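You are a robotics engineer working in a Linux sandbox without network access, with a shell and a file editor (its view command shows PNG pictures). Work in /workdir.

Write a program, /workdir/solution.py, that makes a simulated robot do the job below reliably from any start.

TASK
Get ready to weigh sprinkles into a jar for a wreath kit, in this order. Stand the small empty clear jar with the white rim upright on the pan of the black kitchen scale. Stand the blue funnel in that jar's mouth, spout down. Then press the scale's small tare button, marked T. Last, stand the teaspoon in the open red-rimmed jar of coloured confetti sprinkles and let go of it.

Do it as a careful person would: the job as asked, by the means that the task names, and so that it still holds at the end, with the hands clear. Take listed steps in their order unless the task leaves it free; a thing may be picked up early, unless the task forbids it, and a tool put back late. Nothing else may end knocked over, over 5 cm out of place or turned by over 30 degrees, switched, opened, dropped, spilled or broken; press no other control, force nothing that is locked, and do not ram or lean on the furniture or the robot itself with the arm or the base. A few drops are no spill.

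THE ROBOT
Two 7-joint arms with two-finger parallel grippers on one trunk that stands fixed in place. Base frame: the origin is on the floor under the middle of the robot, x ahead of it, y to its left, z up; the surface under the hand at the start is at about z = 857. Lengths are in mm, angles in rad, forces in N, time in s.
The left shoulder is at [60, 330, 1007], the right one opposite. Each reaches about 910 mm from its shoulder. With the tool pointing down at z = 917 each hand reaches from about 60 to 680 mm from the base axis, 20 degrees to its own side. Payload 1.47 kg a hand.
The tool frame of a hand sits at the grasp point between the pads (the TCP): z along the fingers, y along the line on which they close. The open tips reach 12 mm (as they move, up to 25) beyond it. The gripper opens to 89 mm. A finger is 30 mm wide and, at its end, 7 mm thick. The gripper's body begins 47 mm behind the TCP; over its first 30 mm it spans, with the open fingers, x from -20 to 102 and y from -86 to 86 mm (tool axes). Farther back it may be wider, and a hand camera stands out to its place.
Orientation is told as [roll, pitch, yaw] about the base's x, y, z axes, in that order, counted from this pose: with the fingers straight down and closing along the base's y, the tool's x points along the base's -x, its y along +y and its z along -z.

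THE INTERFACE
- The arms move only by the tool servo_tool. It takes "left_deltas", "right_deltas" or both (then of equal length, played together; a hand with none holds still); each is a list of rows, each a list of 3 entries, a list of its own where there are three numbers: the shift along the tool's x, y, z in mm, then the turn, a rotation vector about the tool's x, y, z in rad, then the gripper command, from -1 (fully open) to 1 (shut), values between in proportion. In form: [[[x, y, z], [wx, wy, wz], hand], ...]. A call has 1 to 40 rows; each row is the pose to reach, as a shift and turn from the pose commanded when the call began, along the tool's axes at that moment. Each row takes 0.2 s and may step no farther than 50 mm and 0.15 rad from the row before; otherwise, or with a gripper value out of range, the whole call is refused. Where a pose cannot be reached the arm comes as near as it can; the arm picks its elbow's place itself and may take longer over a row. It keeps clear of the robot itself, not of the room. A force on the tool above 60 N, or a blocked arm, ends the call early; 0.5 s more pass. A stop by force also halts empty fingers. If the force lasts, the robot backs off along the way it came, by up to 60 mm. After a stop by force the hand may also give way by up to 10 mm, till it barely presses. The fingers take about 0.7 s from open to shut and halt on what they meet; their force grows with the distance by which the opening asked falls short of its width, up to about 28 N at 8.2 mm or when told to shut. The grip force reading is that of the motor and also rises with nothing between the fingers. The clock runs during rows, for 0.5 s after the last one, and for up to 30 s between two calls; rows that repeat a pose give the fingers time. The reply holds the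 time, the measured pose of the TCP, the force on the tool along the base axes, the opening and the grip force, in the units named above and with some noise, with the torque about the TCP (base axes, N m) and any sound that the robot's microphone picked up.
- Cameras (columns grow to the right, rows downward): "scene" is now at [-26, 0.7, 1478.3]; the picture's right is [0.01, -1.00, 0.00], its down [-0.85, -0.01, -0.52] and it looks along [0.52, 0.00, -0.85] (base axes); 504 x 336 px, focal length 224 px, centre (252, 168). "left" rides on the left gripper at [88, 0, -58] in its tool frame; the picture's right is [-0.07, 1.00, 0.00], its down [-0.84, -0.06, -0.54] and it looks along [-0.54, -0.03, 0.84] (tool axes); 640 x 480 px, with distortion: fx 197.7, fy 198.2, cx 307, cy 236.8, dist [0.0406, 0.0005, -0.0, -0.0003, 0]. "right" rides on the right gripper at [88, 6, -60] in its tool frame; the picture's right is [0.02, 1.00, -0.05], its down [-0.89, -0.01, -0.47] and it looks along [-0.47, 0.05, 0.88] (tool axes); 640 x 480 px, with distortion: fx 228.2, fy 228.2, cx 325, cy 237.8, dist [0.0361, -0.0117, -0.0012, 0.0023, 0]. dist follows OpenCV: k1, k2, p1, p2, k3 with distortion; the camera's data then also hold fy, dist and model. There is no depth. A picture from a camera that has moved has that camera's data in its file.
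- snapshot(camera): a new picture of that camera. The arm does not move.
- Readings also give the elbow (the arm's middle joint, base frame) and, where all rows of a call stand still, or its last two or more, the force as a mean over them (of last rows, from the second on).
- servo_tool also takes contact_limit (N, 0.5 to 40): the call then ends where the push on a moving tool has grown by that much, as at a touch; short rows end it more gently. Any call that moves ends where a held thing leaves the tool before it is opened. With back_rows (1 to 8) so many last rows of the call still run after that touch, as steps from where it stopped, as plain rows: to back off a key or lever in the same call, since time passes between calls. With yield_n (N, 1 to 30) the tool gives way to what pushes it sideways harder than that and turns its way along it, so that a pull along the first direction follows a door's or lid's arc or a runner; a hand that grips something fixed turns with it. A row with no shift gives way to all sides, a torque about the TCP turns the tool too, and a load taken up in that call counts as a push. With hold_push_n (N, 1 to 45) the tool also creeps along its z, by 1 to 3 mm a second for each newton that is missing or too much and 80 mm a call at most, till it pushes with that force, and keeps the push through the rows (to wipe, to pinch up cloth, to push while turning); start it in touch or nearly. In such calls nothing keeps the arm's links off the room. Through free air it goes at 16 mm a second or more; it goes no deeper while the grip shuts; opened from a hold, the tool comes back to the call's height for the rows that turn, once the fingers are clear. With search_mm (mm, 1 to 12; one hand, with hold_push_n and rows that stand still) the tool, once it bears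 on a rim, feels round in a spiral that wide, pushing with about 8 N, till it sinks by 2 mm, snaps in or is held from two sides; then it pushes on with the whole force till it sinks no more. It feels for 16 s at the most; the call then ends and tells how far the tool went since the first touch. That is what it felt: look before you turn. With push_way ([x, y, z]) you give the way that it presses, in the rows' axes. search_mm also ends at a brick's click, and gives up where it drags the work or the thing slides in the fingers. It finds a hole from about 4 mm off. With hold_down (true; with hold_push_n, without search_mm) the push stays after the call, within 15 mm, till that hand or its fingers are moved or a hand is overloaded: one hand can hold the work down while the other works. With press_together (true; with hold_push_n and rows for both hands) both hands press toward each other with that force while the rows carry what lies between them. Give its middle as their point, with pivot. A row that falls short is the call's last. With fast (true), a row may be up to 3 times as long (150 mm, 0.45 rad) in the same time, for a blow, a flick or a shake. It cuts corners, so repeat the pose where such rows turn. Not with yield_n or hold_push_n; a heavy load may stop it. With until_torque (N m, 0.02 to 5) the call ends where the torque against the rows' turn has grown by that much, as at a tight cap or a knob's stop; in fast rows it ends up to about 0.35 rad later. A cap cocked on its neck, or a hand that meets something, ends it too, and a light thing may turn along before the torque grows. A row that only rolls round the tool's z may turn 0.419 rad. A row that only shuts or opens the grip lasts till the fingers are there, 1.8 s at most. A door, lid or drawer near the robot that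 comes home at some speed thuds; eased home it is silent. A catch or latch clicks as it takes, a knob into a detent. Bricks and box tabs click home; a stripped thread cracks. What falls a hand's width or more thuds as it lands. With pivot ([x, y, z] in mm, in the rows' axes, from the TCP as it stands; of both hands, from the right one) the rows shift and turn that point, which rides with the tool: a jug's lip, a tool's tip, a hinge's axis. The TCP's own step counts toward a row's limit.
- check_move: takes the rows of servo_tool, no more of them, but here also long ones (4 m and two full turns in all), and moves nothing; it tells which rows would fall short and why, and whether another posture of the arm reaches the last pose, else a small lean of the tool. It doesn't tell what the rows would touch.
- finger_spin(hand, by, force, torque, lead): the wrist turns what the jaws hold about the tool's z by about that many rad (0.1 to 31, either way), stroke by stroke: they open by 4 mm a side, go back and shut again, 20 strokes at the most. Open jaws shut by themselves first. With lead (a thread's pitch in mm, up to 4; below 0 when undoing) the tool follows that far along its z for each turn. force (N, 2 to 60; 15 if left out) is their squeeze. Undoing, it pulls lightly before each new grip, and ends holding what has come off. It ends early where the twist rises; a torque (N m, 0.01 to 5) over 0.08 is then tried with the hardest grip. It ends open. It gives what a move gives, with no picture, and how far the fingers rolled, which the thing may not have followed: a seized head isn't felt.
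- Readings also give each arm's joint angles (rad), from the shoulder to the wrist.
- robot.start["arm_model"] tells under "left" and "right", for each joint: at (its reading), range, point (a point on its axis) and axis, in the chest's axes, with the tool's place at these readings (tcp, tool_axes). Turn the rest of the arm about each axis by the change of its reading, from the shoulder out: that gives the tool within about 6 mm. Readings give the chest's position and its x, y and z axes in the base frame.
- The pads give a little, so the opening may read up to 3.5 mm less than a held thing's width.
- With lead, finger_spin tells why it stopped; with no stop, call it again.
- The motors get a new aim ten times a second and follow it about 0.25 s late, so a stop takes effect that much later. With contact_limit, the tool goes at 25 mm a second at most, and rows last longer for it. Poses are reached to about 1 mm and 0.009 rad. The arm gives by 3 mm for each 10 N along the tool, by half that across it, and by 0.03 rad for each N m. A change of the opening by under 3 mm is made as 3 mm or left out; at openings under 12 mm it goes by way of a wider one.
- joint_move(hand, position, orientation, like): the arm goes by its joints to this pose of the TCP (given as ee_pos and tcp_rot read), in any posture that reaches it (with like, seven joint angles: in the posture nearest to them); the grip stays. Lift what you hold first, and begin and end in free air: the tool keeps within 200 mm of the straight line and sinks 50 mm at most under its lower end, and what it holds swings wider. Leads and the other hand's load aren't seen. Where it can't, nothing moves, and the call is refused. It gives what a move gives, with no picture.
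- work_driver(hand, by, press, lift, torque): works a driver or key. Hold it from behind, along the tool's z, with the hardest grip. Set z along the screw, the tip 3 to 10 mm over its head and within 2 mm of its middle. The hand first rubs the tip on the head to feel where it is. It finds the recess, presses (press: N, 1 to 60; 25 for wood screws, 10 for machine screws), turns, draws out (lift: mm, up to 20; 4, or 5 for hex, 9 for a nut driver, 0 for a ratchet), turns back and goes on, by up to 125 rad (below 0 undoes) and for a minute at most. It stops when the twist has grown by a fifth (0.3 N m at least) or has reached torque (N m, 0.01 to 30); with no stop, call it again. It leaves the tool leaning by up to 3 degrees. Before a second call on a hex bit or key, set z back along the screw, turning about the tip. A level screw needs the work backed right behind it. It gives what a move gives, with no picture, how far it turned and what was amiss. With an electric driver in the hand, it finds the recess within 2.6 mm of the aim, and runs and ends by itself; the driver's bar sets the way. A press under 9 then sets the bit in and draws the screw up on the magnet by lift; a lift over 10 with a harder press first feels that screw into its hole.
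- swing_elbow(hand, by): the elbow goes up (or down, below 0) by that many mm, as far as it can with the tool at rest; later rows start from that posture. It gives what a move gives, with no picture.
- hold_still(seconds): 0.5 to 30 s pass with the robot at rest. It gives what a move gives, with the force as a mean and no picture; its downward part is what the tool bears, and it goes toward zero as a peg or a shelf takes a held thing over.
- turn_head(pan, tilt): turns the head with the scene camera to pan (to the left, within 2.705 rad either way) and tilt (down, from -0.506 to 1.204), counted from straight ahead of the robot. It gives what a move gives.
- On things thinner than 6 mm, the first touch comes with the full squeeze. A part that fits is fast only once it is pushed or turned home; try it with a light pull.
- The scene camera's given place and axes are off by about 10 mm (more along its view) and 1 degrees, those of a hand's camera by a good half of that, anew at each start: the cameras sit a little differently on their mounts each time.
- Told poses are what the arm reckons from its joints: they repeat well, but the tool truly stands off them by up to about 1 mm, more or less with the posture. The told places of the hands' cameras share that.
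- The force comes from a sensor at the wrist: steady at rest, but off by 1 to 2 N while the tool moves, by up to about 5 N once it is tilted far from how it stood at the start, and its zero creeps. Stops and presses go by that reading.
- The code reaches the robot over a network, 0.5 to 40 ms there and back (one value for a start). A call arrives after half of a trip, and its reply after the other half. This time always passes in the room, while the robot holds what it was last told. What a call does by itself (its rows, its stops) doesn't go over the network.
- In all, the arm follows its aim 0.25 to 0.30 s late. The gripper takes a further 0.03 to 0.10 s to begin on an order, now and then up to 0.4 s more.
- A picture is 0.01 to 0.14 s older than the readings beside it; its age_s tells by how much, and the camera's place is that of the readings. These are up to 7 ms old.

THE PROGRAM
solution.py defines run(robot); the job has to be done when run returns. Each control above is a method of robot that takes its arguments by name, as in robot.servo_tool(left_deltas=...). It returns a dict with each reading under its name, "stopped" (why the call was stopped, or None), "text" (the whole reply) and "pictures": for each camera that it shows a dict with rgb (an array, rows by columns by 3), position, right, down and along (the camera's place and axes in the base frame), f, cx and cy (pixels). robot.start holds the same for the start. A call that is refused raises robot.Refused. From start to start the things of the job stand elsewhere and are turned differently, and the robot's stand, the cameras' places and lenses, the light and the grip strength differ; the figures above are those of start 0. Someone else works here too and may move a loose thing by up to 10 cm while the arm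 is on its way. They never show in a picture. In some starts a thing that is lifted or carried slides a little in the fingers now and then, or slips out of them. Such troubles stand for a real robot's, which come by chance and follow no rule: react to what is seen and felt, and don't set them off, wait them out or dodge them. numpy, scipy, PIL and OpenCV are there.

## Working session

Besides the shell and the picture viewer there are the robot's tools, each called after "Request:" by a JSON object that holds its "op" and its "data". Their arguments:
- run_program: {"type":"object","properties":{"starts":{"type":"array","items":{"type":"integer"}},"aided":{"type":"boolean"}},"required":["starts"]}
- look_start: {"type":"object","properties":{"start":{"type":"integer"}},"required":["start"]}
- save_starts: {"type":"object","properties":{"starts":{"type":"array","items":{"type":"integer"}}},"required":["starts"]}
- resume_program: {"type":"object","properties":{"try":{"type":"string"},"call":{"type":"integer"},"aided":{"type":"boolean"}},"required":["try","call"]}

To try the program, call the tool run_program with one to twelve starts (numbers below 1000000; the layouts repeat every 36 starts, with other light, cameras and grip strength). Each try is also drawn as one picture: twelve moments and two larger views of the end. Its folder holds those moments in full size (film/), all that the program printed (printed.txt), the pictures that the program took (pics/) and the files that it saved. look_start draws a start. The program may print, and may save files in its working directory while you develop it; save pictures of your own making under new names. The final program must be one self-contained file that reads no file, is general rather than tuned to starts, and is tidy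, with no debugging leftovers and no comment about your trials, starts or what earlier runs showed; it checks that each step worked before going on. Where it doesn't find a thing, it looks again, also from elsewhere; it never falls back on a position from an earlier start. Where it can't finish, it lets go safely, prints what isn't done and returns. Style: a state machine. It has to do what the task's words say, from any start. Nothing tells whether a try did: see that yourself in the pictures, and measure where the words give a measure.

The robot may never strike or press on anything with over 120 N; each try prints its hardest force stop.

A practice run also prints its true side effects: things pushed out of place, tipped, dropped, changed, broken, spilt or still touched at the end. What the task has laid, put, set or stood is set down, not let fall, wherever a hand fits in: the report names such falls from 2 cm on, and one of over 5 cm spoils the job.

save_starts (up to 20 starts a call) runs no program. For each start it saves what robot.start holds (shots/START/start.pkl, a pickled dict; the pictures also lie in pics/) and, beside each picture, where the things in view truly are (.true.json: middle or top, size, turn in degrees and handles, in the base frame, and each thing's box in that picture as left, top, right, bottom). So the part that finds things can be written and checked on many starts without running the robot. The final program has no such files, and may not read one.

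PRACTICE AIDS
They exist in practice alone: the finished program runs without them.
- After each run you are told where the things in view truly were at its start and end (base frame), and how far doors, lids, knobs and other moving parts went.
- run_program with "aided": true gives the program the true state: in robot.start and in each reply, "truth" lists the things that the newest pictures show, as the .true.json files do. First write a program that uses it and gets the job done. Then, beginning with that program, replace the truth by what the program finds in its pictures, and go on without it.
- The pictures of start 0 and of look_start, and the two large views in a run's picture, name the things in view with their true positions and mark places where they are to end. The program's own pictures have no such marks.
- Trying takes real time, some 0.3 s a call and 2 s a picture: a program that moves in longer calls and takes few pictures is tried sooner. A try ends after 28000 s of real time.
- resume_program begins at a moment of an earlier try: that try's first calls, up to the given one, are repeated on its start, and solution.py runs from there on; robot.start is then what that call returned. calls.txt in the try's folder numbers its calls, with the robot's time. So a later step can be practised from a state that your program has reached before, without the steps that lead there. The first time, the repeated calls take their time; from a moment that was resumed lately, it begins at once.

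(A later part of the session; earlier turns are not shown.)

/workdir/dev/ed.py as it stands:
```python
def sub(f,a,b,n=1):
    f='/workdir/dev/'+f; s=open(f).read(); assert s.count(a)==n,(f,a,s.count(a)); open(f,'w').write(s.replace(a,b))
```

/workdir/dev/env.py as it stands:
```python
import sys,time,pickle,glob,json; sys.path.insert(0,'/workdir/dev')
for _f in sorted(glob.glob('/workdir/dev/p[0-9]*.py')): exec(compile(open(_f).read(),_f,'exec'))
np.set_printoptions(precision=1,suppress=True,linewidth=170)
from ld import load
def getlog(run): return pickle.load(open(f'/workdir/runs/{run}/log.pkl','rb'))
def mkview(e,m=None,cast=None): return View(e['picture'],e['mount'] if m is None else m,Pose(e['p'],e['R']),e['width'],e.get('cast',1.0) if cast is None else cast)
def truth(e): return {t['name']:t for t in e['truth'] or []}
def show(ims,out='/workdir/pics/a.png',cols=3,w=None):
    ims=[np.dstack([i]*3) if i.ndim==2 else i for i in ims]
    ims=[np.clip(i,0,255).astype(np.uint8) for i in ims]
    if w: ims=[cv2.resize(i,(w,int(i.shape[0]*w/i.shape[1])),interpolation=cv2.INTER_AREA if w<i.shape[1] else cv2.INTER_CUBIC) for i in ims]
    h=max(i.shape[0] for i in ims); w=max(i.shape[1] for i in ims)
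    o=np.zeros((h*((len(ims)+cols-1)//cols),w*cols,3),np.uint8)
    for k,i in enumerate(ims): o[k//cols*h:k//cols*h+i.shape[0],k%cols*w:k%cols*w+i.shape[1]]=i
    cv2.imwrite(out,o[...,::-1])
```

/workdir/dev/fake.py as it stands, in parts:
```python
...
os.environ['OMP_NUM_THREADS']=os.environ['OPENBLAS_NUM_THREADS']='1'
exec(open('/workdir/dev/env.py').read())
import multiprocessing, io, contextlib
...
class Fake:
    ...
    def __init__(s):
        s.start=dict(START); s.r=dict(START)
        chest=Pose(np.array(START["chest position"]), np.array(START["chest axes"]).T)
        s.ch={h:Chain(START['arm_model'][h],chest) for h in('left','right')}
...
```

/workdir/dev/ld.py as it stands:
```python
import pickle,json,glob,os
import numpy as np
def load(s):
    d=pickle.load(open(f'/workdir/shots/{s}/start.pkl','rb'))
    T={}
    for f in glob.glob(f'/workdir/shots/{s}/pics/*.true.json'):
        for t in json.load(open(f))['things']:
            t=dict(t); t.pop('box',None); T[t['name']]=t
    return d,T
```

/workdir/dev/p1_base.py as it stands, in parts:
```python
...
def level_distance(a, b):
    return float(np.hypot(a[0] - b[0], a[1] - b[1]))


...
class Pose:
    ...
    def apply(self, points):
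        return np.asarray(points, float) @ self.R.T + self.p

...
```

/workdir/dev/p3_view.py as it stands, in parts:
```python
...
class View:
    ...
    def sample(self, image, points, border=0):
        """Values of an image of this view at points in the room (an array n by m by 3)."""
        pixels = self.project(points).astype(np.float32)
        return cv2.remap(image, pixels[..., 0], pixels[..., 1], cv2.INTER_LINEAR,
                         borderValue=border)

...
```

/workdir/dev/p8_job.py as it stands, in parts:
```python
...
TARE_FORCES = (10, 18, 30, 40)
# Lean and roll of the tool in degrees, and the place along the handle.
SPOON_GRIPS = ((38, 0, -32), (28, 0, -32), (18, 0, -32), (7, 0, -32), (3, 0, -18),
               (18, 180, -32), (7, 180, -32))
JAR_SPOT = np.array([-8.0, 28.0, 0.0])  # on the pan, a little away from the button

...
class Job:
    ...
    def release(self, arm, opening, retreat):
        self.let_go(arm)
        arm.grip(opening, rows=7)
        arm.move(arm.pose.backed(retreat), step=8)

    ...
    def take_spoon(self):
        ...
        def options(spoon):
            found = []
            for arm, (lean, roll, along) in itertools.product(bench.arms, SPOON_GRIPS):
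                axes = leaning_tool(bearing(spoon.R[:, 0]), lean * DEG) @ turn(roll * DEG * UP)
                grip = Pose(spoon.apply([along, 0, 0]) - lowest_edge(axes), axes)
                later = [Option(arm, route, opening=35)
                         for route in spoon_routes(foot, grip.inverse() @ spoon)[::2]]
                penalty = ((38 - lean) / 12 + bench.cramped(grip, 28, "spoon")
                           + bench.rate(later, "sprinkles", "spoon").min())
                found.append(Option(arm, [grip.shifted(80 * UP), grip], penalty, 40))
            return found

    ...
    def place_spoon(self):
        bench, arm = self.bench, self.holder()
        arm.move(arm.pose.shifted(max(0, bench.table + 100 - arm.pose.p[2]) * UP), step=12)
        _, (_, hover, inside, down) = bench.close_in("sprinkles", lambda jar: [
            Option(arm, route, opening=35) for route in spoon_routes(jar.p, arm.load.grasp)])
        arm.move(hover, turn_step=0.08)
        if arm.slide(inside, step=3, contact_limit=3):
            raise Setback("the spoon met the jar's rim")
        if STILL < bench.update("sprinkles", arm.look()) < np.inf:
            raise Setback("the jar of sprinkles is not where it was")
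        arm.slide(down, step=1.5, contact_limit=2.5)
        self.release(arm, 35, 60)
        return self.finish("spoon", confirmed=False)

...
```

Request:
{"op": "run_program", "data": {"starts": [36,37,38,39,40,41,42,43,44,45], "aided": true}}

```text
start 36: the program ran to its end; ended at 326 s after 197 calls; force stops 0; side effects: none; picture: runs/022_start36/film.png
truly, at the start (base frame, mm): empty kit jar middle [646.0, 112.0, 888.0], turned 66.0 degrees; kitchen scale pan top [569.0, -99.0, 876.0], turned 109.0 degrees; funnel middle [310.0, -337.0, 919.0], turned 171.0 degrees; kitchen scale tare button middle [650.0, -14.0, 878.0], slid to -0.0 (shut 0.0, open 2.0); teaspoon middle [394.0, 26.0, 864.0], turned -4.0 degrees; confetti sprinkles jar middle [253.0, 432.0, 886.0], turned 138.0 degrees; kitchen scale middle [586.0, -93.0, 867.0], turned 109.0 degrees
truly, at the end (base frame, mm): empty kit jar middle [564.0, -113.0, 906.0], turned 60.0 degrees; kitchen scale pan top [569.0, -99.0, 876.0], turned 109.0 degrees; funnel middle [565.0, -104.0, 943.0], turned 69.0 degrees; teaspoon middle [232.0, 416.0, 926.0], turned 38.0 degrees; confetti sprinkles jar middle [253.0, 432.0, 886.0], turned 138.0 degrees; left mouse button middle [562.0, 596.0, 883.0], slid to -0.0 (shut 0.0, open 1.0); right mouse button middle [556.0, 623.0, 883.0], slid to -0.0 (shut 0.0, open 1.0); computer mouse middle [587.0, 616.0, 877.0], turned -77.0 degrees; wooden dowel middle [622.0, 668.0, 875.0], turned 161.0 degrees; wire clip middle [675.0, 555.0, 864.0], turned 89.0 degrees; red hat mesh square middle [656.0, -348.0, 884.0], its own corners [[520.0, -326.0, 920.0], [533.0, -405.0, 935.0], [792.0, -367.0, 937.0], [778.0, -281.0, 920.0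]], 54% lying open
truly, parts that move: kitchen scale tare button slides from 0 (shut) to 2 (open) mm: -0 at the start, -0 to 1 on the way, -0 at the end; left mouse button slides from 0 (shut) to 1 (open) mm: -0 at the start, -0 to -0 on the way, -0 at the end; scroll wheel turns from 0 (shut) to 360 (open) degrees: 0 at the start, 0 to 0 on the way, 0 at the end; right mouse button slides from 0 (shut) to 1 (open) mm: -0 at the start, -0 to -0 on the way, -0 at the end; wire clip jaw turns from 0 (shut) to 30 (open) degrees: -0 at the start, -0 to -0 on the way, -0 at the end; wire clip jaw turns from 0 (shut) to 30 (open) degrees: -0 at the start, -0 to -0 on the way, -0 at the end; wire clip jaw turns from 0 (shut) to 30 (open) degrees: -0 at the start, -0 to -0 on the way, -0 at the end; wire clip jaw turns from 0 (shut) to 30 (open) degrees: -0 at the start, -0 to -0 on the way, -0 at the end
TAKE_JAR: the fingers shut to 0 mm, which is not the jar

start 37: the program ran to its end; ended at 336 s after 201 calls; force stops 0; side effects: none; picture: runs/022_start37/film.png
truly, at the start (base frame, mm): empty kit jar middle [702.0, 231.0, 895.0], turned 94.0 degrees; kitchen scale pan top [534.0, -205.0, 883.0], turned 87.0 degrees; funnel middle [359.0, -476.0, 926.0], turned -105.0 degrees; kitchen scale tare button middle [641.0, -156.0, 884.0], slid to -0.0 (shut 0.0, open 2.0); teaspoon middle [279.0, -62.0, 870.0], turned -71.0 degrees; confetti sprinkles jar middle [407.0, 182.0, 893.0], turned -82.0 degrees; kitchen scale middle [552.0, -206.0, 874.0], turned 87.0 degrees
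truly, at the end (base frame, mm): empty kit jar middle [525.0, -213.0, 913.0], turned 48.0 degrees; kitchen scale pan top [534.0, -205.0, 883.0], turned 87.0 degrees; funnel middle [531.0, -221.0, 950.0], turned -45.0 degrees; teaspoon middle [386.0, 200.0, 933.0], turned -45.0 degrees; confetti sprinkles jar middle [407.0, 182.0, 893.0], turned -82.0 degrees; red hat mesh square middle [591.0, -472.0, 890.0], its own corners [[460.0, -425.0, 926.0], [459.0, -506.0, 942.0], [721.0, -515.0, 944.0], [722.0, -428.0, 927.0]], 54% lying open; mesh square middle [620.0, -649.0, 890.0], its own corners [[487.0, -611.0, 926.0], [491.0, -692.0, 942.0], [753.0, -683.0, 944.0], [748.0, -596.0, 927.0]], 54% lying open; right mouse button middle [668.0, 502.0, 889.0], slid to -0.0 (shut 0.0, open 1.0); left mouse button middle [669.0, 473.0, 889.0], slid to -0.0 (shut 0.0, open 1.0); computer mouse middle [697.0, 489.0, 884.0], turned -88.0 degrees
truly, parts that move: kitchen scale tare button slides from 0 (shut) to 2 (open) mm: -0 at the start, -0 to -0 on the way, -0 at the end; scroll wheel turns from 0 (shut) to 360 (open) degrees: 0 at the start, 0 to 0 on the way, 0 at the end; right mouse button slides from 0 (shut) to 1 (open) mm: -0 at the start, -0 to -0 on the way, -0 at the end; left mouse button slides from 0 (shut) to 1 (open) mm: -0 at the start, -0 to -0 on the way, -0 at the end; wire clip jaw turns from 0 (shut) to 30 (open) degrees: -0 at the start, -0 to -0 on the way, -0 at the end; wire clip jaw turns from 0 (shut) to 30 (open) degrees: -0 at the start, -0 to -0 on the way, -0 at the end; wire clip jaw turns from 0 (shut) to 30 (open) degrees: -0 at the start, -0 to -0 on the way, -0 at the end; wire clip jaw turns from 0 (shut) to 30 (open) degrees: -0 at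 the start, -0 to -0 on the way, -0 at the end
TAKE_JAR: the fingers shut to 0 mm, which is not the jar

start 38: the program ran to its end; ended at 284 s after 162 calls; force stops 0; side effects: none; picture: runs/022_start38/film.png
truly, at the start (base frame, mm): empty kit jar middle [648.0, 120.0, 894.0], turned -90.0 degrees; kitchen scale pan top [598.0, -230.0, 882.0], turned -105.0 degrees; funnel middle [400.0, -405.0, 925.0], turned 68.0 degrees; kitchen scale tare button middle [483.0, -257.0, 883.0], slid to -0.0 (shut 0.0, open 2.0); teaspoon middle [340.0, 34.0, 869.0], turned -62.0 degrees; confetti sprinkles jar middle [434.0, 228.0, 892.0], turned -51.0 degrees; kitchen scale middle [581.0, -225.0, 873.0], turned -105.0 degrees; red hat mesh square middle [599.0, -475.0, 889.0], its own corners [[470.0, -422.0, 925.0], [466.0, -503.0, 940.0], [727.0, -524.0, 943.0], [732.0, -437.0, 926.0]], 54% lying open
truly, at the end (base frame, mm): empty kit jar middle [610.0, -226.0, 912.0], turned -118.0 degrees; kitchen scale pan top [598.0, -230.0, 882.0], turned -105.0 degrees; funnel middle [598.0, -224.0, 949.0], turned 169.0 degrees; kitchen scale tare button middle [483.0, -257.0, 883.0], slid to -0.0 (shut 0.0, open 2.0); teaspoon middle [439.0, 254.0, 929.0], turned -103.0 degrees; confetti sprinkles jar middle [434.0, 229.0, 892.0], turned -51.0 degrees; red hat mesh square middle [599.0, -475.0, 889.0], its own corners [[470.0, -422.0, 925.0], [466.0, -503.0, 940.0], [727.0, -524.0, 943.0], [732.0, -437.0, 926.0]], 54% lying open; mesh square middle [620.0, -654.0, 889.0], its own corners [[488.0, -610.0, 925.0], [489.0, -690.0, 940.0], [751.0, -694.0, 943.0], [750.0, -606.0, 926.0]], 54% lying open
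truly, parts that move: kitchen scale tare button slides from 0 (shut) to 2 (open) mm: -0 at the start, -0 to 2 on the way, -0 at the end; wire clip jaw turns from 0 (shut) to 30 (open) degrees: -0 at the start, -0 to -0 on the way, -0 at the end; left mouse button slides from 0 (shut) to 1 (open) mm: -0 at the start, -0 to -0 on the way, -0 at the end; right mouse button slides from 0 (shut) to 1 (open) mm: -0 at the start, -0 to -0 on the way, -0 at the end; wire clip jaw turns from 0 (shut) to 30 (open) degrees: -0 at the start, -0 to -0 on the way, -0 at the end; wire clip jaw turns from 0 (shut) to 30 (open) degrees: -0 at the start, -0 to -0 on the way, -0 at the end; scroll wheel turns from 0 (shut) to 360 (open) degrees: 0 at the start, 0 to 0 on the way, 0 at the end; wire clip jaw turns from 0 (shut) to 30 (open) degrees: -0 at the start, -0 to -0 on the way, -0 at the end

start 39: the program ran to its end; ended at 342 s after 208 calls; force stops 0; side effects: none; picture: runs/022_start39/film.png
truly, at the start (base frame, mm): empty kit jar middle [645.0, 249.0, 893.0], turned 20.0 degrees; kitchen scale pan top [581.0, -96.0, 881.0], turned 33.0 degrees; funnel middle [378.0, -165.0, 923.0], turned -109.0 degrees; kitchen scale tare button middle [684.0, -154.0, 882.0], slid to -0.0 (shut 0.0, open 2.0); teaspoon middle [363.0, 230.0, 868.0], turned 76.0 degrees; confetti sprinkles jar middle [282.0, 280.0, 891.0], turned 84.0 degrees; kitchen scale middle [591.0, -112.0, 872.0], turned 33.0 degrees
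truly, at the end (base frame, mm): empty kit jar middle [570.0, -94.0, 911.0], turned -11.0 degrees; kitchen scale pan top [581.0, -96.0, 881.0], turned 33.0 degrees; funnel middle [579.0, -98.0, 947.0], turned -22.0 degrees; teaspoon middle [260.0, 264.0, 929.0], turned 37.0 degrees; confetti sprinkles jar middle [281.0, 280.0, 891.0], turned 84.0 degrees; red hat mesh square middle [632.0, -361.0, 888.0], its own corners [[500.0, -319.0, 924.0], [503.0, -400.0, 939.0], [765.0, -399.0, 941.0], [762.0, -312.0, 925.0]], 54% lying open; mesh square middle [669.0, -537.0, 888.0], its own corners [[534.0, -505.0, 924.0], [542.0, -585.0, 939.0], [803.0, -565.0, 941.0], [795.0, -478.0, 925.0]], 54% lying open; left mouse button middle [671.0, 587.0, 887.0], slid to -0.0 (shut 0.0, open 1.0); right mouse button middle [669.0, 615.0, 887.0], slid to -0.0 (shut 0.0, open 1.0)
truly, parts that move: kitchen scale tare button slides from 0 (shut) to 2 (open) mm: -0 at the start, -0 to -0 on the way, -0 at the end; scroll wheel turns from 0 (shut) to 360 (open) degrees: 0 at the start, 0 to 0 on the way, 0 at the end; left mouse button slides from 0 (shut) to 1 (open) mm: -0 at the start, -0 to -0 on the way, -0 at the end; right mouse button slides from 0 (shut) to 1 (open) mm: -0 at the start, -0 to -0 on the way, -0 at the end; wire clip jaw turns from 0 (shut) to 30 (open) degrees: -0 at the start, -0 to -0 on the way, -0 at the end; wire clip jaw turns from 0 (shut) to 30 (open) degrees: -0 at the start, -0 to -0 on the way, -0 at the end; wire clip jaw turns from 0 (shut) to 30 (open) degrees: -0 at the start, -0 to -0 on the way, -0 at the end

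start 40: the program ran to its end; ended at 293 s after 178 calls; force stops 0; side effects: none; picture: runs/022_start40/film.png
truly, at the start (base frame, mm): empty kit jar middle [493.0, 116.0, 886.0], turned 156.0 degrees; kitchen scale pan top [556.0, -41.0, 874.0], turned -7.0 degrees; funnel middle [342.0, -263.0, 917.0], turned 109.0 degrees; kitchen scale tare button middle [597.0, -152.0, 875.0], slid to -0.0 (shut 0.0, open 2.0); teaspoon middle [244.0, 217.0, 861.0], turned 95.0 degrees; confetti sprinkles jar middle [308.0, 411.0, 884.0], turned -144.0 degrees; kitchen scale middle [554.0, -59.0, 865.0], turned -7.0 degrees
truly, at the end (base frame, mm): empty kit jar middle [552.0, -31.0, 904.0], turned 146.0 degrees; kitchen scale pan top [556.0, -41.0, 874.0], turned -7.0 degrees; funnel middle [548.0, -21.0, 941.0], turned 110.0 degrees; teaspoon middle [301.0, 385.0, 922.0], turned 74.0 degrees; confetti sprinkles jar middle [308.0, 410.0, 884.0], turned -144.0 degrees; left mouse button middle [541.0, 625.0, 880.0], slid to -0.0 (shut 0.0, open 1.0); right mouse button middle [535.0, 653.0, 880.0], slid to -0.0 (shut 0.0, open 1.0); computer mouse middle [566.0, 645.0, 875.0], turned -77.0 degrees; wooden dowel middle [601.0, 698.0, 872.0], turned 161.0 degrees; red hat mesh square middle [634.0, -319.0, 881.0], its own corners [[498.0, -296.0, 917.0], [511.0, -376.0, 932.0], [771.0, -338.0, 935.0], [756.0, -252.0, 918.0]], 54% lying open; mesh square middle [695.0, -488.0, 881.0], its own corners [[557.0, -475.0, 917.0], [576.0, -553.0, 932.0], [832.0, -497.0, 935.0], [812.0, -412.0, 918.0]], 54% lying open
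truly, parts that move: kitchen scale tare button slides from 0 (shut) to 2 (open) mm: -0 at the start, -0 to 2 on the way, -0 at the end; left mouse button slides from 0 (shut) to 1 (open) mm: -0 at the start, -0 to -0 on the way, -0 at the end; scroll wheel turns from 0 (shut) to 360 (open) degrees: 0 at the start, 0 to 0 on the way, 0 at the end; right mouse button slides from 0 (shut) to 1 (open) mm: -0 at the start, -0 to -0 on the way, -0 at the end; wire clip jaw turns from 0 (shut) to 30 (open) degrees: -0 at the start, -0 to -0 on the way, -0 at the end; wire clip jaw turns from 0 (shut) to 30 (open) degrees: -0 at the start, -0 to -0 on the way, -0 at the end; wire clip jaw turns from 0 (shut) to 30 (open) degrees: -0 at the start, -0 to -0 on the way, -0 at the end; wire clip jaw turns from 0 (shut) to 30 (open) degrees: -0 at the start, -0 to -0 on the way, -0 at the end

start 41: the program ran to its end; ended at 304 s after 176 calls; force stops 0; side effects: none; picture: runs/022_start41/film.png
truly, at the start (base frame, mm): empty kit jar middle [545.0, 239.0, 898.0], turned 125.0 degrees; kitchen scale pan top [529.0, -192.0, 886.0], turned 12.0 degrees; funnel middle [242.0, -399.0, 928.0], turned 175.0 degrees; kitchen scale tare button middle [605.0, -282.0, 887.0], slid to -0.0 (shut 0.0, open 2.0); teaspoon middle [236.0, 18.0, 873.0], turned 72.0 degrees; confetti sprinkles jar middle [277.0, 138.0, 896.0], turned -74.0 degrees; kitchen scale middle [533.0, -209.0, 877.0], turned 12.0 degrees; red hat mesh square middle [569.0, -456.0, 893.0], its own corners [[437.0, -413.0, 929.0], [438.0, -494.0, 944.0], [700.0, -495.0, 946.0], [699.0, -408.0, 930.0]], 54% lying open
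truly, at the end (base frame, mm): empty kit jar middle [522.0, -183.0, 916.0], turned 87.0 degrees; kitchen scale pan top [529.0, -192.0, 886.0], turned 12.0 degrees; funnel middle [531.0, -180.0, 952.0], turned 17.0 degrees; kitchen scale tare button middle [605.0, -282.0, 887.0], slid to -0.0 (shut 0.0, open 2.0); teaspoon middle [254.0, 129.0, 933.0], turned 21.0 degrees; confetti sprinkles jar middle [277.0, 138.0, 896.0], turned -74.0 degrees; red hat mesh square middle [569.0, -456.0, 893.0], its own corners [[437.0, -413.0, 929.0], [438.0, -494.0, 944.0], [700.0, -495.0, 946.0], [699.0, -408.0, 930.0]], 54% lying open; right mouse button middle [614.0, 520.0, 892.0], slid to -0.0 (shut 0.0, open 1.0); left mouse button middle [616.0, 491.0, 892.0], slid to -0.0 (shut 0.0, open 1.0); mesh square middle [603.0, -632.0, 893.0], its own corners [[469.0, -599.0, 929.0], [476.0, -679.0, 944.0], [738.0, -662.0, 946.0], [730.0, -575.0, 930.0]], 54% lying open; computer mouse middle [644.0, 508.0, 886.0], turned -86.0 degrees; blue tub lid middle [578.0, 763.0, 924.0], turned -84.0 degrees; snowflake sprinkles tub middle [578.0, 763.0, 895.0], turned -84.0 degrees; wooden dowel middle [686.0, 554.0, 884.0], turned 153.0 degrees; kitchen scale middle [533.0, -209.0, 877.0], turned 12.0 degrees
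truly, parts that move: kitchen scale tare button slides from 0 (shut) to 2 (open) mm: -0 at the start, -0 to 0.7 on the way, -0 at the end; scroll wheel turns from 0 (shut) to 360 (open) degrees: 0 at the start, 0 to 0 on the way, 0 at the end; right mouse button slides from 0 (shut) to 1 (open) mm: -0 at the start, -0 to -0 on the way, -0 at the end; left mouse button slides from 0 (shut) to 1 (open) mm: -0 at the start, -0 to -0 on the way, -0 at the end; wire clip jaw turns from 0 (shut) to 30 (open) degrees: -0 at the start, -0 to -0 on the way, -0 at the end; wire clip jaw turns from 0 (shut) to 30 (open) degrees: -0 at the start, -0 to -0 on the way, -0 at the end; wire clip jaw turns from 0 (shut) to 30 (open) degrees: -0 at the start, -0 to -0 on the way, -0 at the end; pliers handle turns from 0 (shut) to 17 (open) degrees: -0 at the start, -0 to -0 on the way, -0 at the end

start 42: the program ran to its end; ended at 350 s after 202 calls; force stops 0; side effects: none; picture: runs/022_start42/film.png
truly, at the start (base frame, mm): empty kit jar middle [626.0, 211.0, 891.0], turned 100.0 degrees; kitchen scale pan top [590.0, -184.0, 879.0], turned -95.0 degrees; funnel middle [307.0, -225.0, 922.0], turned -54.0 degrees; kitchen scale tare button middle [481.0, -231.0, 880.0], slid to -0.0 (shut 0.0, open 2.0); teaspoon middle [300.0, -64.0, 866.0], turned 166.0 degrees; confetti sprinkles jar middle [312.0, 209.0, 889.0], turned 90.0 degrees; kitchen scale middle [572.0, -183.0, 870.0], turned -95.0 degrees
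truly, at the end (base frame, mm): empty kit jar middle [602.0, -179.0, 909.0], turned 68.0 degrees; kitchen scale pan top [590.0, -184.0, 879.0], turned -95.0 degrees; funnel middle [605.0, -187.0, 946.0], turned -65.0 degrees; kitchen scale tare button middle [482.0, -231.0, 880.0], slid to -0.0 (shut 0.0, open 2.0); teaspoon middle [317.0, 236.0, 928.0], turned -95.0 degrees; confetti sprinkles jar middle [313.0, 210.0, 889.0], turned 90.0 degrees; red hat mesh square middle [627.0, -422.0, 886.0], its own corners [[494.0, -384.0, 922.0], [498.0, -465.0, 937.0], [760.0, -456.0, 940.0], [756.0, -369.0, 923.0]], 54% lying open; right mouse button middle [637.0, 555.0, 885.0], slid to -0.0 (shut 0.0, open 1.0); left mouse button middle [640.0, 526.0, 885.0], slid to -0.0 (shut 0.0, open 1.0); mesh square middle [669.0, -597.0, 886.0], its own corners [[533.0, -568.0, 922.0], [543.0, -648.0, 937.0], [804.0, -622.0, 940.0], [793.0, -535.0, 923.0]], 54% lying open; computer mouse middle [667.0, 544.0, 879.0], turned -84.0 degrees
truly, parts that move: kitchen scale tare button slides from 0 (shut) to 2 (open) mm: -0 at the start, -0 to 1.6 on the way, -0 at the end; scroll wheel turns from 0 (shut) to 360 (open) degrees: 0 at the start, 0 to 0 on the way, 0 at the end; right mouse button slides from 0 (shut) to 1 (open) mm: -0 at the start, -0 to -0 on the way, -0 at the end; left mouse button slides from 0 (shut) to 1 (open) mm: -0 at the start, -0 to -0 on the way, -0 at the end; wire clip jaw turns from 0 (shut) to 30 (open) degrees: -0 at the start, -0 to -0 on the way, -0 at the end; wire clip jaw turns from 0 (shut) to 30 (open) degrees: -0 at the start, -0 to -0 on the way, -0 at the end; wire clip jaw turns from 0 (shut) to 30 (open) degrees: -0 at the start, -0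 to -0 on the way, -0 at the end; wire clip jaw turns from 0 (shut) to 30 (open) degrees: -0 at the start, -0 to -0 on the way, -0 at the end
PLACE_SPOON: the spoon slipped from the left hand

start 43: the program ran to its end; ended at 331 s after 195 calls; force stops 0; side effects: none; picture: runs/022_start43/film.png
truly, at the start (base frame, mm): empty kit jar middle [607.0, 334.0, 880.0], turned -68.0 degrees; kitchen scale pan top [609.0, -125.0, 868.0], turned -96.0 degrees; funnel middle [321.0, -375.0, 911.0], turned -91.0 degrees; kitchen scale tare button middle [500.0, -170.0, 869.0], slid to -0.0 (shut 0.0, open 2.0); teaspoon middle [315.0, -114.0, 855.0], turned -42.0 degrees; confetti sprinkles jar middle [263.0, 53.0, 878.0], turned 155.0 degrees; scroll wheel middle [634.0, 590.0, 871.0], turned to 0.0 degrees (shut 0.0, open 360.0); right mouse button middle [638.0, 605.0, 874.0], slid to -0.0 (shut 0.0, open 1.0); left mouse button middle [641.0, 577.0, 874.0], slid to -0.0 (shut 0.0, open 1.0); blue tub lid middle [587.0, 846.0, 906.0], turned -80.0 degrees; kitchen scale middle [591.0, -123.0, 859.0], turned -96.0 degrees; computer mouse middle [668.0, 595.0, 869.0], turned -82.0 degrees
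truly, at the end (base frame, mm): empty kit jar middle [620.0, -120.0, 898.0], turned -108.0 degrees; kitchen scale pan top [609.0, -125.0, 868.0], turned -96.0 degrees; funnel middle [628.0, -128.0, 935.0], turned -50.0 degrees; kitchen scale tare button middle [500.0, -170.0, 869.0], slid to -0.0 (shut 0.0, open 2.0); teaspoon middle [235.0, 50.0, 917.0], turned 4.0 degrees; confetti sprinkles jar middle [262.0, 52.0, 878.0], turned 155.0 degrees; left mouse button middle [641.0, 577.0, 874.0], slid to -0.0 (shut 0.0, open 1.0); right mouse button middle [638.0, 605.0, 874.0], slid to -0.0 (shut 0.0, open 1.0); red hat mesh square middle [650.0, -372.0, 875.0], its own corners [[516.0, -337.0, 911.0], [522.0, -417.0, 926.0], [784.0, -403.0, 929.0], [777.0, -316.0, 912.0]], 54% lying open; computer mouse middle [668.0, 595.0, 869.0], turned -82.0 degrees; mesh square middle [695.0, -545.0, 875.0], its own corners [[559.0, -520.0, 911.0], [571.0, -600.0, 926.0], [831.0, -567.0, 929.0], [818.0, -481.0, 912.0]], 54% lying open
truly, parts that move: kitchen scale tare button slides from 0 (shut) to 2 (open) mm: -0 at the start, -0 to 1.8 on the way, -0 at the end; scroll wheel turns from 0 (shut) to 360 (open) degrees: 0 at the start, 0 to 0 on the way, 0 at the end; right mouse button slides from 0 (shut) to 1 (open) mm: -0 at the start, -0 to -0 on the way, -0 at the end; left mouse button slides from 0 (shut) to 1 (open) mm: -0 at the start, -0 to -0 on the way, -0 at the end; wire clip jaw turns from 0 (shut) to 30 (open) degrees: -0 at the start, -0 to -0 on the way, -0 at the end; pliers handle turns from 0 (shut) to 17 (open) degrees: -0 at the start, -0 to -0 on the way, -0 at the end; wire clip jaw turns from 0 (shut) to 30 (open) degrees: -0 at the start, -0 to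 -0 on the way, -0 at the end; wire clip jaw turns from 0 (shut) to 30 (open) degrees: -0 at the start, -0 to -0 on the way, -0 at the end
PLACE_SPOON: the spoon slipped from the right hand

start 44: the program ran to its end; ended at 299 s after 177 calls; force stops 0; side effects: none; picture: runs/022_start44/film.png
truly, at the start (base frame, mm): empty kit jar middle [667.0, 142.0, 891.0], turned -102.0 degrees; kitchen scale pan top [549.0, -149.0, 879.0], turned 167.0 degrees; funnel middle [268.0, -174.0, 922.0], turned 16.0 degrees; kitchen scale tare button middle [519.0, -35.0, 880.0], slid to -0.0 (shut 0.0, open 2.0); teaspoon middle [402.0, 96.0, 866.0], turned 169.0 degrees; confetti sprinkles jar middle [352.0, 20.0, 889.0], turned -42.0 degrees; kitchen scale middle [553.0, -131.0, 870.0], turned 167.0 degrees
truly, at the end (base frame, mm): empty kit jar middle [553.0, -161.0, 909.0], turned -131.0 degrees; kitchen scale pan top [549.0, -149.0, 879.0], turned 167.0 degrees; funnel middle [545.0, -168.0, 946.0], turned -139.0 degrees; kitchen scale tare button middle [519.0, -35.0, 880.0], slid to -0.0 (shut 0.0, open 2.0); teaspoon middle [357.0, -6.0, 927.0], turned 100.0 degrees; confetti sprinkles jar middle [352.0, 20.0, 889.0], turned -42.0 degrees; red hat mesh square middle [599.0, -396.0, 886.0], its own corners [[468.0, -351.0, 922.0], [468.0, -432.0, 937.0], [730.0, -436.0, 940.0], [730.0, -349.0, 923.0]], 54% lying open; mesh square middle [632.0, -572.0, 886.0], its own corners [[498.0, -537.0, 922.0], [504.0, -617.0, 937.0], [765.0, -603.0, 940.0], [759.0, -517.0, 923.0]], 54% lying open; left mouse button middle [660.0, 551.0, 885.0], slid to -0.0 (shut 0.0, open 1.0); right mouse button middle [658.0, 580.0, 885.0], slid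 to -0.0 (shut 0.0, open 1.0); computer mouse middle [688.0, 567.0, 879.0], turned -87.0 degrees
truly, parts that move: kitchen scale tare button slides from 0 (shut) to 2 (open) mm: -0 at the start, -0 to 0.5 on the way, -0 at the end; scroll wheel turns from 0 (shut) to 360 (open) degrees: 0 at the start, 0 to 0 on the way, 0 at the end; left mouse button slides from 0 (shut) to 1 (open) mm: -0 at the start, -0 to -0 on the way, -0 at the end; right mouse button slides from 0 (shut) to 1 (open) mm: -0 at the start, -0 to -0 on the way, -0 at the end

start 45: the program ran to its end; ended at 347 s after 207 calls; force stops 0; side effects: none; picture: runs/022_start45/film.png
truly, at the start (base frame, mm): empty kit jar middle [491.0, 85.0, 898.0], turned 37.0 degrees; kitchen scale pan top [530.0, -196.0, 886.0], turned -19.0 degrees; funnel middle [224.0, -272.0, 929.0], turned -68.0 degrees; kitchen scale tare button middle [549.0, -312.0, 887.0], slid to -0.0 (shut 0.0, open 2.0); teaspoon middle [324.0, -20.0, 873.0], turned -95.0 degrees; confetti sprinkles jar middle [348.0, 212.0, 896.0], turned -119.0 degrees; kitchen scale middle [524.0, -213.0, 877.0], turned -19.0 degrees
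truly, at the end (base frame, mm): empty kit jar middle [526.0, -186.0, 916.0], turned 18.0 degrees; kitchen scale pan top [530.0, -196.0, 886.0], turned -19.0 degrees; funnel middle [529.0, -199.0, 953.0], turned -69.0 degrees; kitchen scale tare button middle [549.0, -312.0, 887.0], slid to -0.0 (shut 0.0, open 2.0); teaspoon middle [334.0, 234.0, 935.0], turned -63.0 degrees; confetti sprinkles jar middle [348.0, 212.0, 896.0], turned -119.0 degrees; red hat mesh square middle [554.0, -477.0, 893.0], its own corners [[423.0, -430.0, 929.0], [423.0, -511.0, 945.0], [684.0, -520.0, 947.0], [685.0, -433.0, 930.0]], 54% lying open; mesh square middle [584.0, -654.0, 893.0], its own corners [[450.0, -617.0, 929.0], [455.0, -697.0, 945.0], [717.0, -688.0, 947.0], [712.0, -601.0, 930.0]], 54% lying open; scroll wheel middle [624.0, 482.0, 890.0], turned to 0.0 degrees (shut 0.0, open 360.0); right mouse button middle [628.0, 497.0, 892.0], slid to -0.0 (shut 0.0, open 1.0); left mouse button middle [630.0, 468.0, 892.0], slid to -0.0 (shut 0.0, open 1.0); computer mouse middle [658.0, 484.0, 887.0], turned -88.0 degrees; wire clip middle [672.0, 414.0, 874.0], turned 69.0 degrees; wire clip jaw middle [671.0, 391.0, 878.0], turned to -0.0 degrees (shut 0.0, open 30.0); kitchen scale middle [524.0, -213.0, 877.0], turned -19.0 degrees; wooden dowel middle [701.0, 529.0, 885.0], turned 151.0 degrees
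truly, parts that move: kitchen scale tare button slides from 0 (shut) to 2 (open) mm: -0 at the start, -0 to 0.4 on the way, -0 at the end; scroll wheel turns from 0 (shut) to 360 (open) degrees: 0 at the start, 0 to 0 on the way, 0 at the end; right mouse button slides from 0 (shut) to 1 (open) mm: -0 at the start, -0 to -0 on the way, -0 at the end; left mouse button slides from 0 (shut) to 1 (open) mm: -0 at the start, -0 to -0 on the way, -0 at the end; wire clip jaw turns from 0 (shut) to 30 (open) degrees: -0 at the start, -0 to -0 on the way, -0 at the end; wire clip jaw turns from 0 (shut) to 30 (open) degrees: -0 at the start, -0 to -0 on the way, -0 at the end; wire clip jaw turns from 0 (shut) to 30 (open) degrees: -0 at the start, -0 to -0 on the way, -0 at the end
PLACE_SPOON: the spoon slipped from the left hand
```

```bash
cd /workdir && cat > dev/sum.sh <<'EOF'
for r in runs/$1_*; do echo $(basename $r) $(grep -E "gap|handle|zero|heard|^TARE" $r/log.txt | sed -E 's/.*heard:(.*)/\1/; s/TARE.*/T/; s/zero True/0/; s/zero False/x/; s/zero None/?/' | tr -s ' ' | tr -d '\n') $(tail -1 $r/log.txt | grep -o "tilt[0-9]*" | head -3| tr '\n' ' '); done
EOF
sh dev/sum.sh 022; grep -h -B2 "SETBACK the spoon slipped" runs/022_*/log.txt | cut -c1-170
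```

```text
022_start36 0T click ? 0 gap 0.04 handle 0.16 0 gap 0.46 handle 0.94 tilt0 tilt180 tilt62
022_start37 0T 0 0 gap 0.10 handle 0.19 0 gap 0.58 handle 0.67 tilt0 tilt180 tilt59
022_start38 T click 0 0 gap 0.66 handle 0.88 tilt0 tilt180 tilt59
022_start39 T click ? 0 gap 0.24 handle 0.26 0 gap 0.57 handle 0.82 tilt0 tilt180 tilt58
022_start40 T click ? 0 gap 0.15 handle 0.31 0 gap 0.38 handle 1.00 tilt0 tilt180 tilt58
022_start41 T click ? 0 gap 0.08 handle 0.31 0 gap 0.46 handle 0.59 tilt0 tilt180 tilt60
022_start42 xT click 0 0 gap 0.12 handle 0.17 0 gap 0.64 handle 1.00 tilt0 tilt180 tilt60
022_start43 xT click 0 0 gap 0.14 handle 0.37 0 gap 0.34 handle 0.70 tilt0 tilt180 tilt55
022_start44 xT click ? 0 gap 0.13 handle 0.12 0 gap 0.32 handle 1.00 tilt0 tilt180 tilt59
022_start45 T click ? 0 gap 0.17 handle 0.13 0 gap 0.15 handle 0.10 0 gap 0.57 handle 1.00 tilt0 tilt180 tilt61
PLACE_SPOON t254.0 call145
   stop call146 t255.4 [335.3, -74.1, 949.3] stopped in row 6 (left hand): the held thing left the tool; the commanded p
  SETBACK the spoon slipped from the left hand
--
   plan r az180 lean34 cam-0 pen0.0 q[ 0.9 -0.2  0.1  2.   0.2  1.4  1. ]
   stop call144 t250.0 [285.7, -91.2, 1024.6] stopped in row 3 (right hand): the held thing left the tool; the commanded 
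  SETBACK the spoon slipped from the right hand
--
PLACE_SPOON t256.1 call151
   stop call152 t257.8 [328.9, 14.7, 967.6] stopped in row 7 (left hand): the held thing left the tool; the commanded p
  SETBACK the spoon slipped from the left hand
```

```bash
cd /workdir/dev && cat > /tmp/e.py <<'EOF'
from ed import sub
sub('p8_job.py','''(lean, roll, along) in''','''(lean, roll) in''')
sub('p8_job.py','''spoon.apply([along, 0, 0]) - lowest''','''spoon.apply([-21, 0, 0]) - lowest''')
sub('p8_job.py','''# Lean and roll of the tool in degrees, and the place along the handle.
SPOON_GRIPS = ((38, 0, -32), (28, 0, -32), (18, 0, -32), (7, 0, -32), (3, 0, -18),
               (18, 180, -32), (7, 180, -32))
''','''SPOON_GRIPS = ((36, 0), (26, 0), (16, 0), (7, 0), (0, 0), (7, 180), (18, 180))  # lean, roll
''')
sub('p8_job.py','''((38 - lean) / 12 +''','''(abs(lean - 26) / 12 +''')
sub('p8_job.py','''self.release(arm, 35, 60)''','''self.release(arm, 30, 60)''')
EOF
PYTHONPATH=. python /tmp/e.py; cd ..; python dev/fake.py "range(0,40)"; cat > dev/disp.py <<'EOF'
exec(open('/workdir/dev/env.py').read())
ims=[]
for run in sorted(glob.glob(f'/workdir/runs/{sys.argv[1]}*')):
    run=run.split('/')[-1]; log=getlog(run)
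    e=[e for e in log if e['tag']=='review' and level_distance(e['picture']['position'],e['things']['scale'][0])<160][-1]
    v=mkview(e); sc=Pose(*e['things']['scale']); x,y=np.meshgrid(np.arange(-70,70,.5),np.arange(-62,-105,-.5))
    im=v.sample(v.rgb,sc.apply(np.dstack([x,y,0*x]))); cv2.putText(im,run[9:],(2,14),0,.5,(255,255,0)); ims.append(im)
show(ims,cols=5)
EOF
python dev/disp.py 022
```

```text
40 of 40
```

View /workdir/pics/a.png

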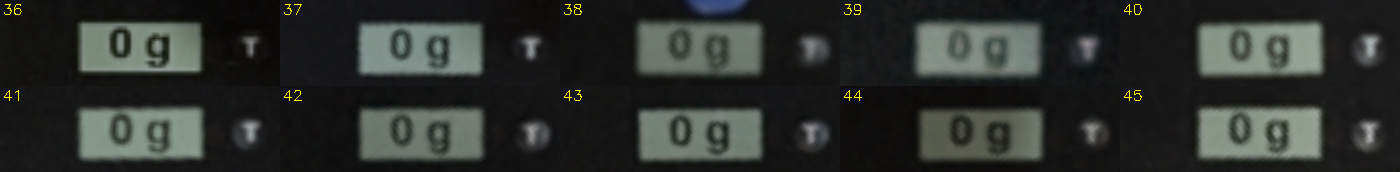

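```bash
cd /workdir && sed -i 's/^TARE_FORCES = .*/TARE_FORCES = (16, 27, 40)/' dev/p8_job.py && grep -A7 "^TARE" runs/022_start37/log.txt | cut -c1-130
```

```text
TARE t237.2 call140
   plan r az176 lean9 cam-94 pen0.5 q[ 0.3  0.6 -0.   1.1  0.1  1.5  1.9]
   look#27 r [ 638.3 -156.4  972. ] w0.0 f22.4 Fz0.1 
     update moved 0.0 score 1.88 scale@[ 552.1 -206.8  874.1] err[ 0.1 -0.8  0.1] tilt0
   stop call150 t257.2 [638.3, -156.0, 909.9] stopped in row 20 (right hand): the force on the tool changed by as much as
   look#28 r [ 637.3 -157.2  969.9] w0.0 f22.5 Fz0.2 
     zero True
REVIEW t260.2 call153
```

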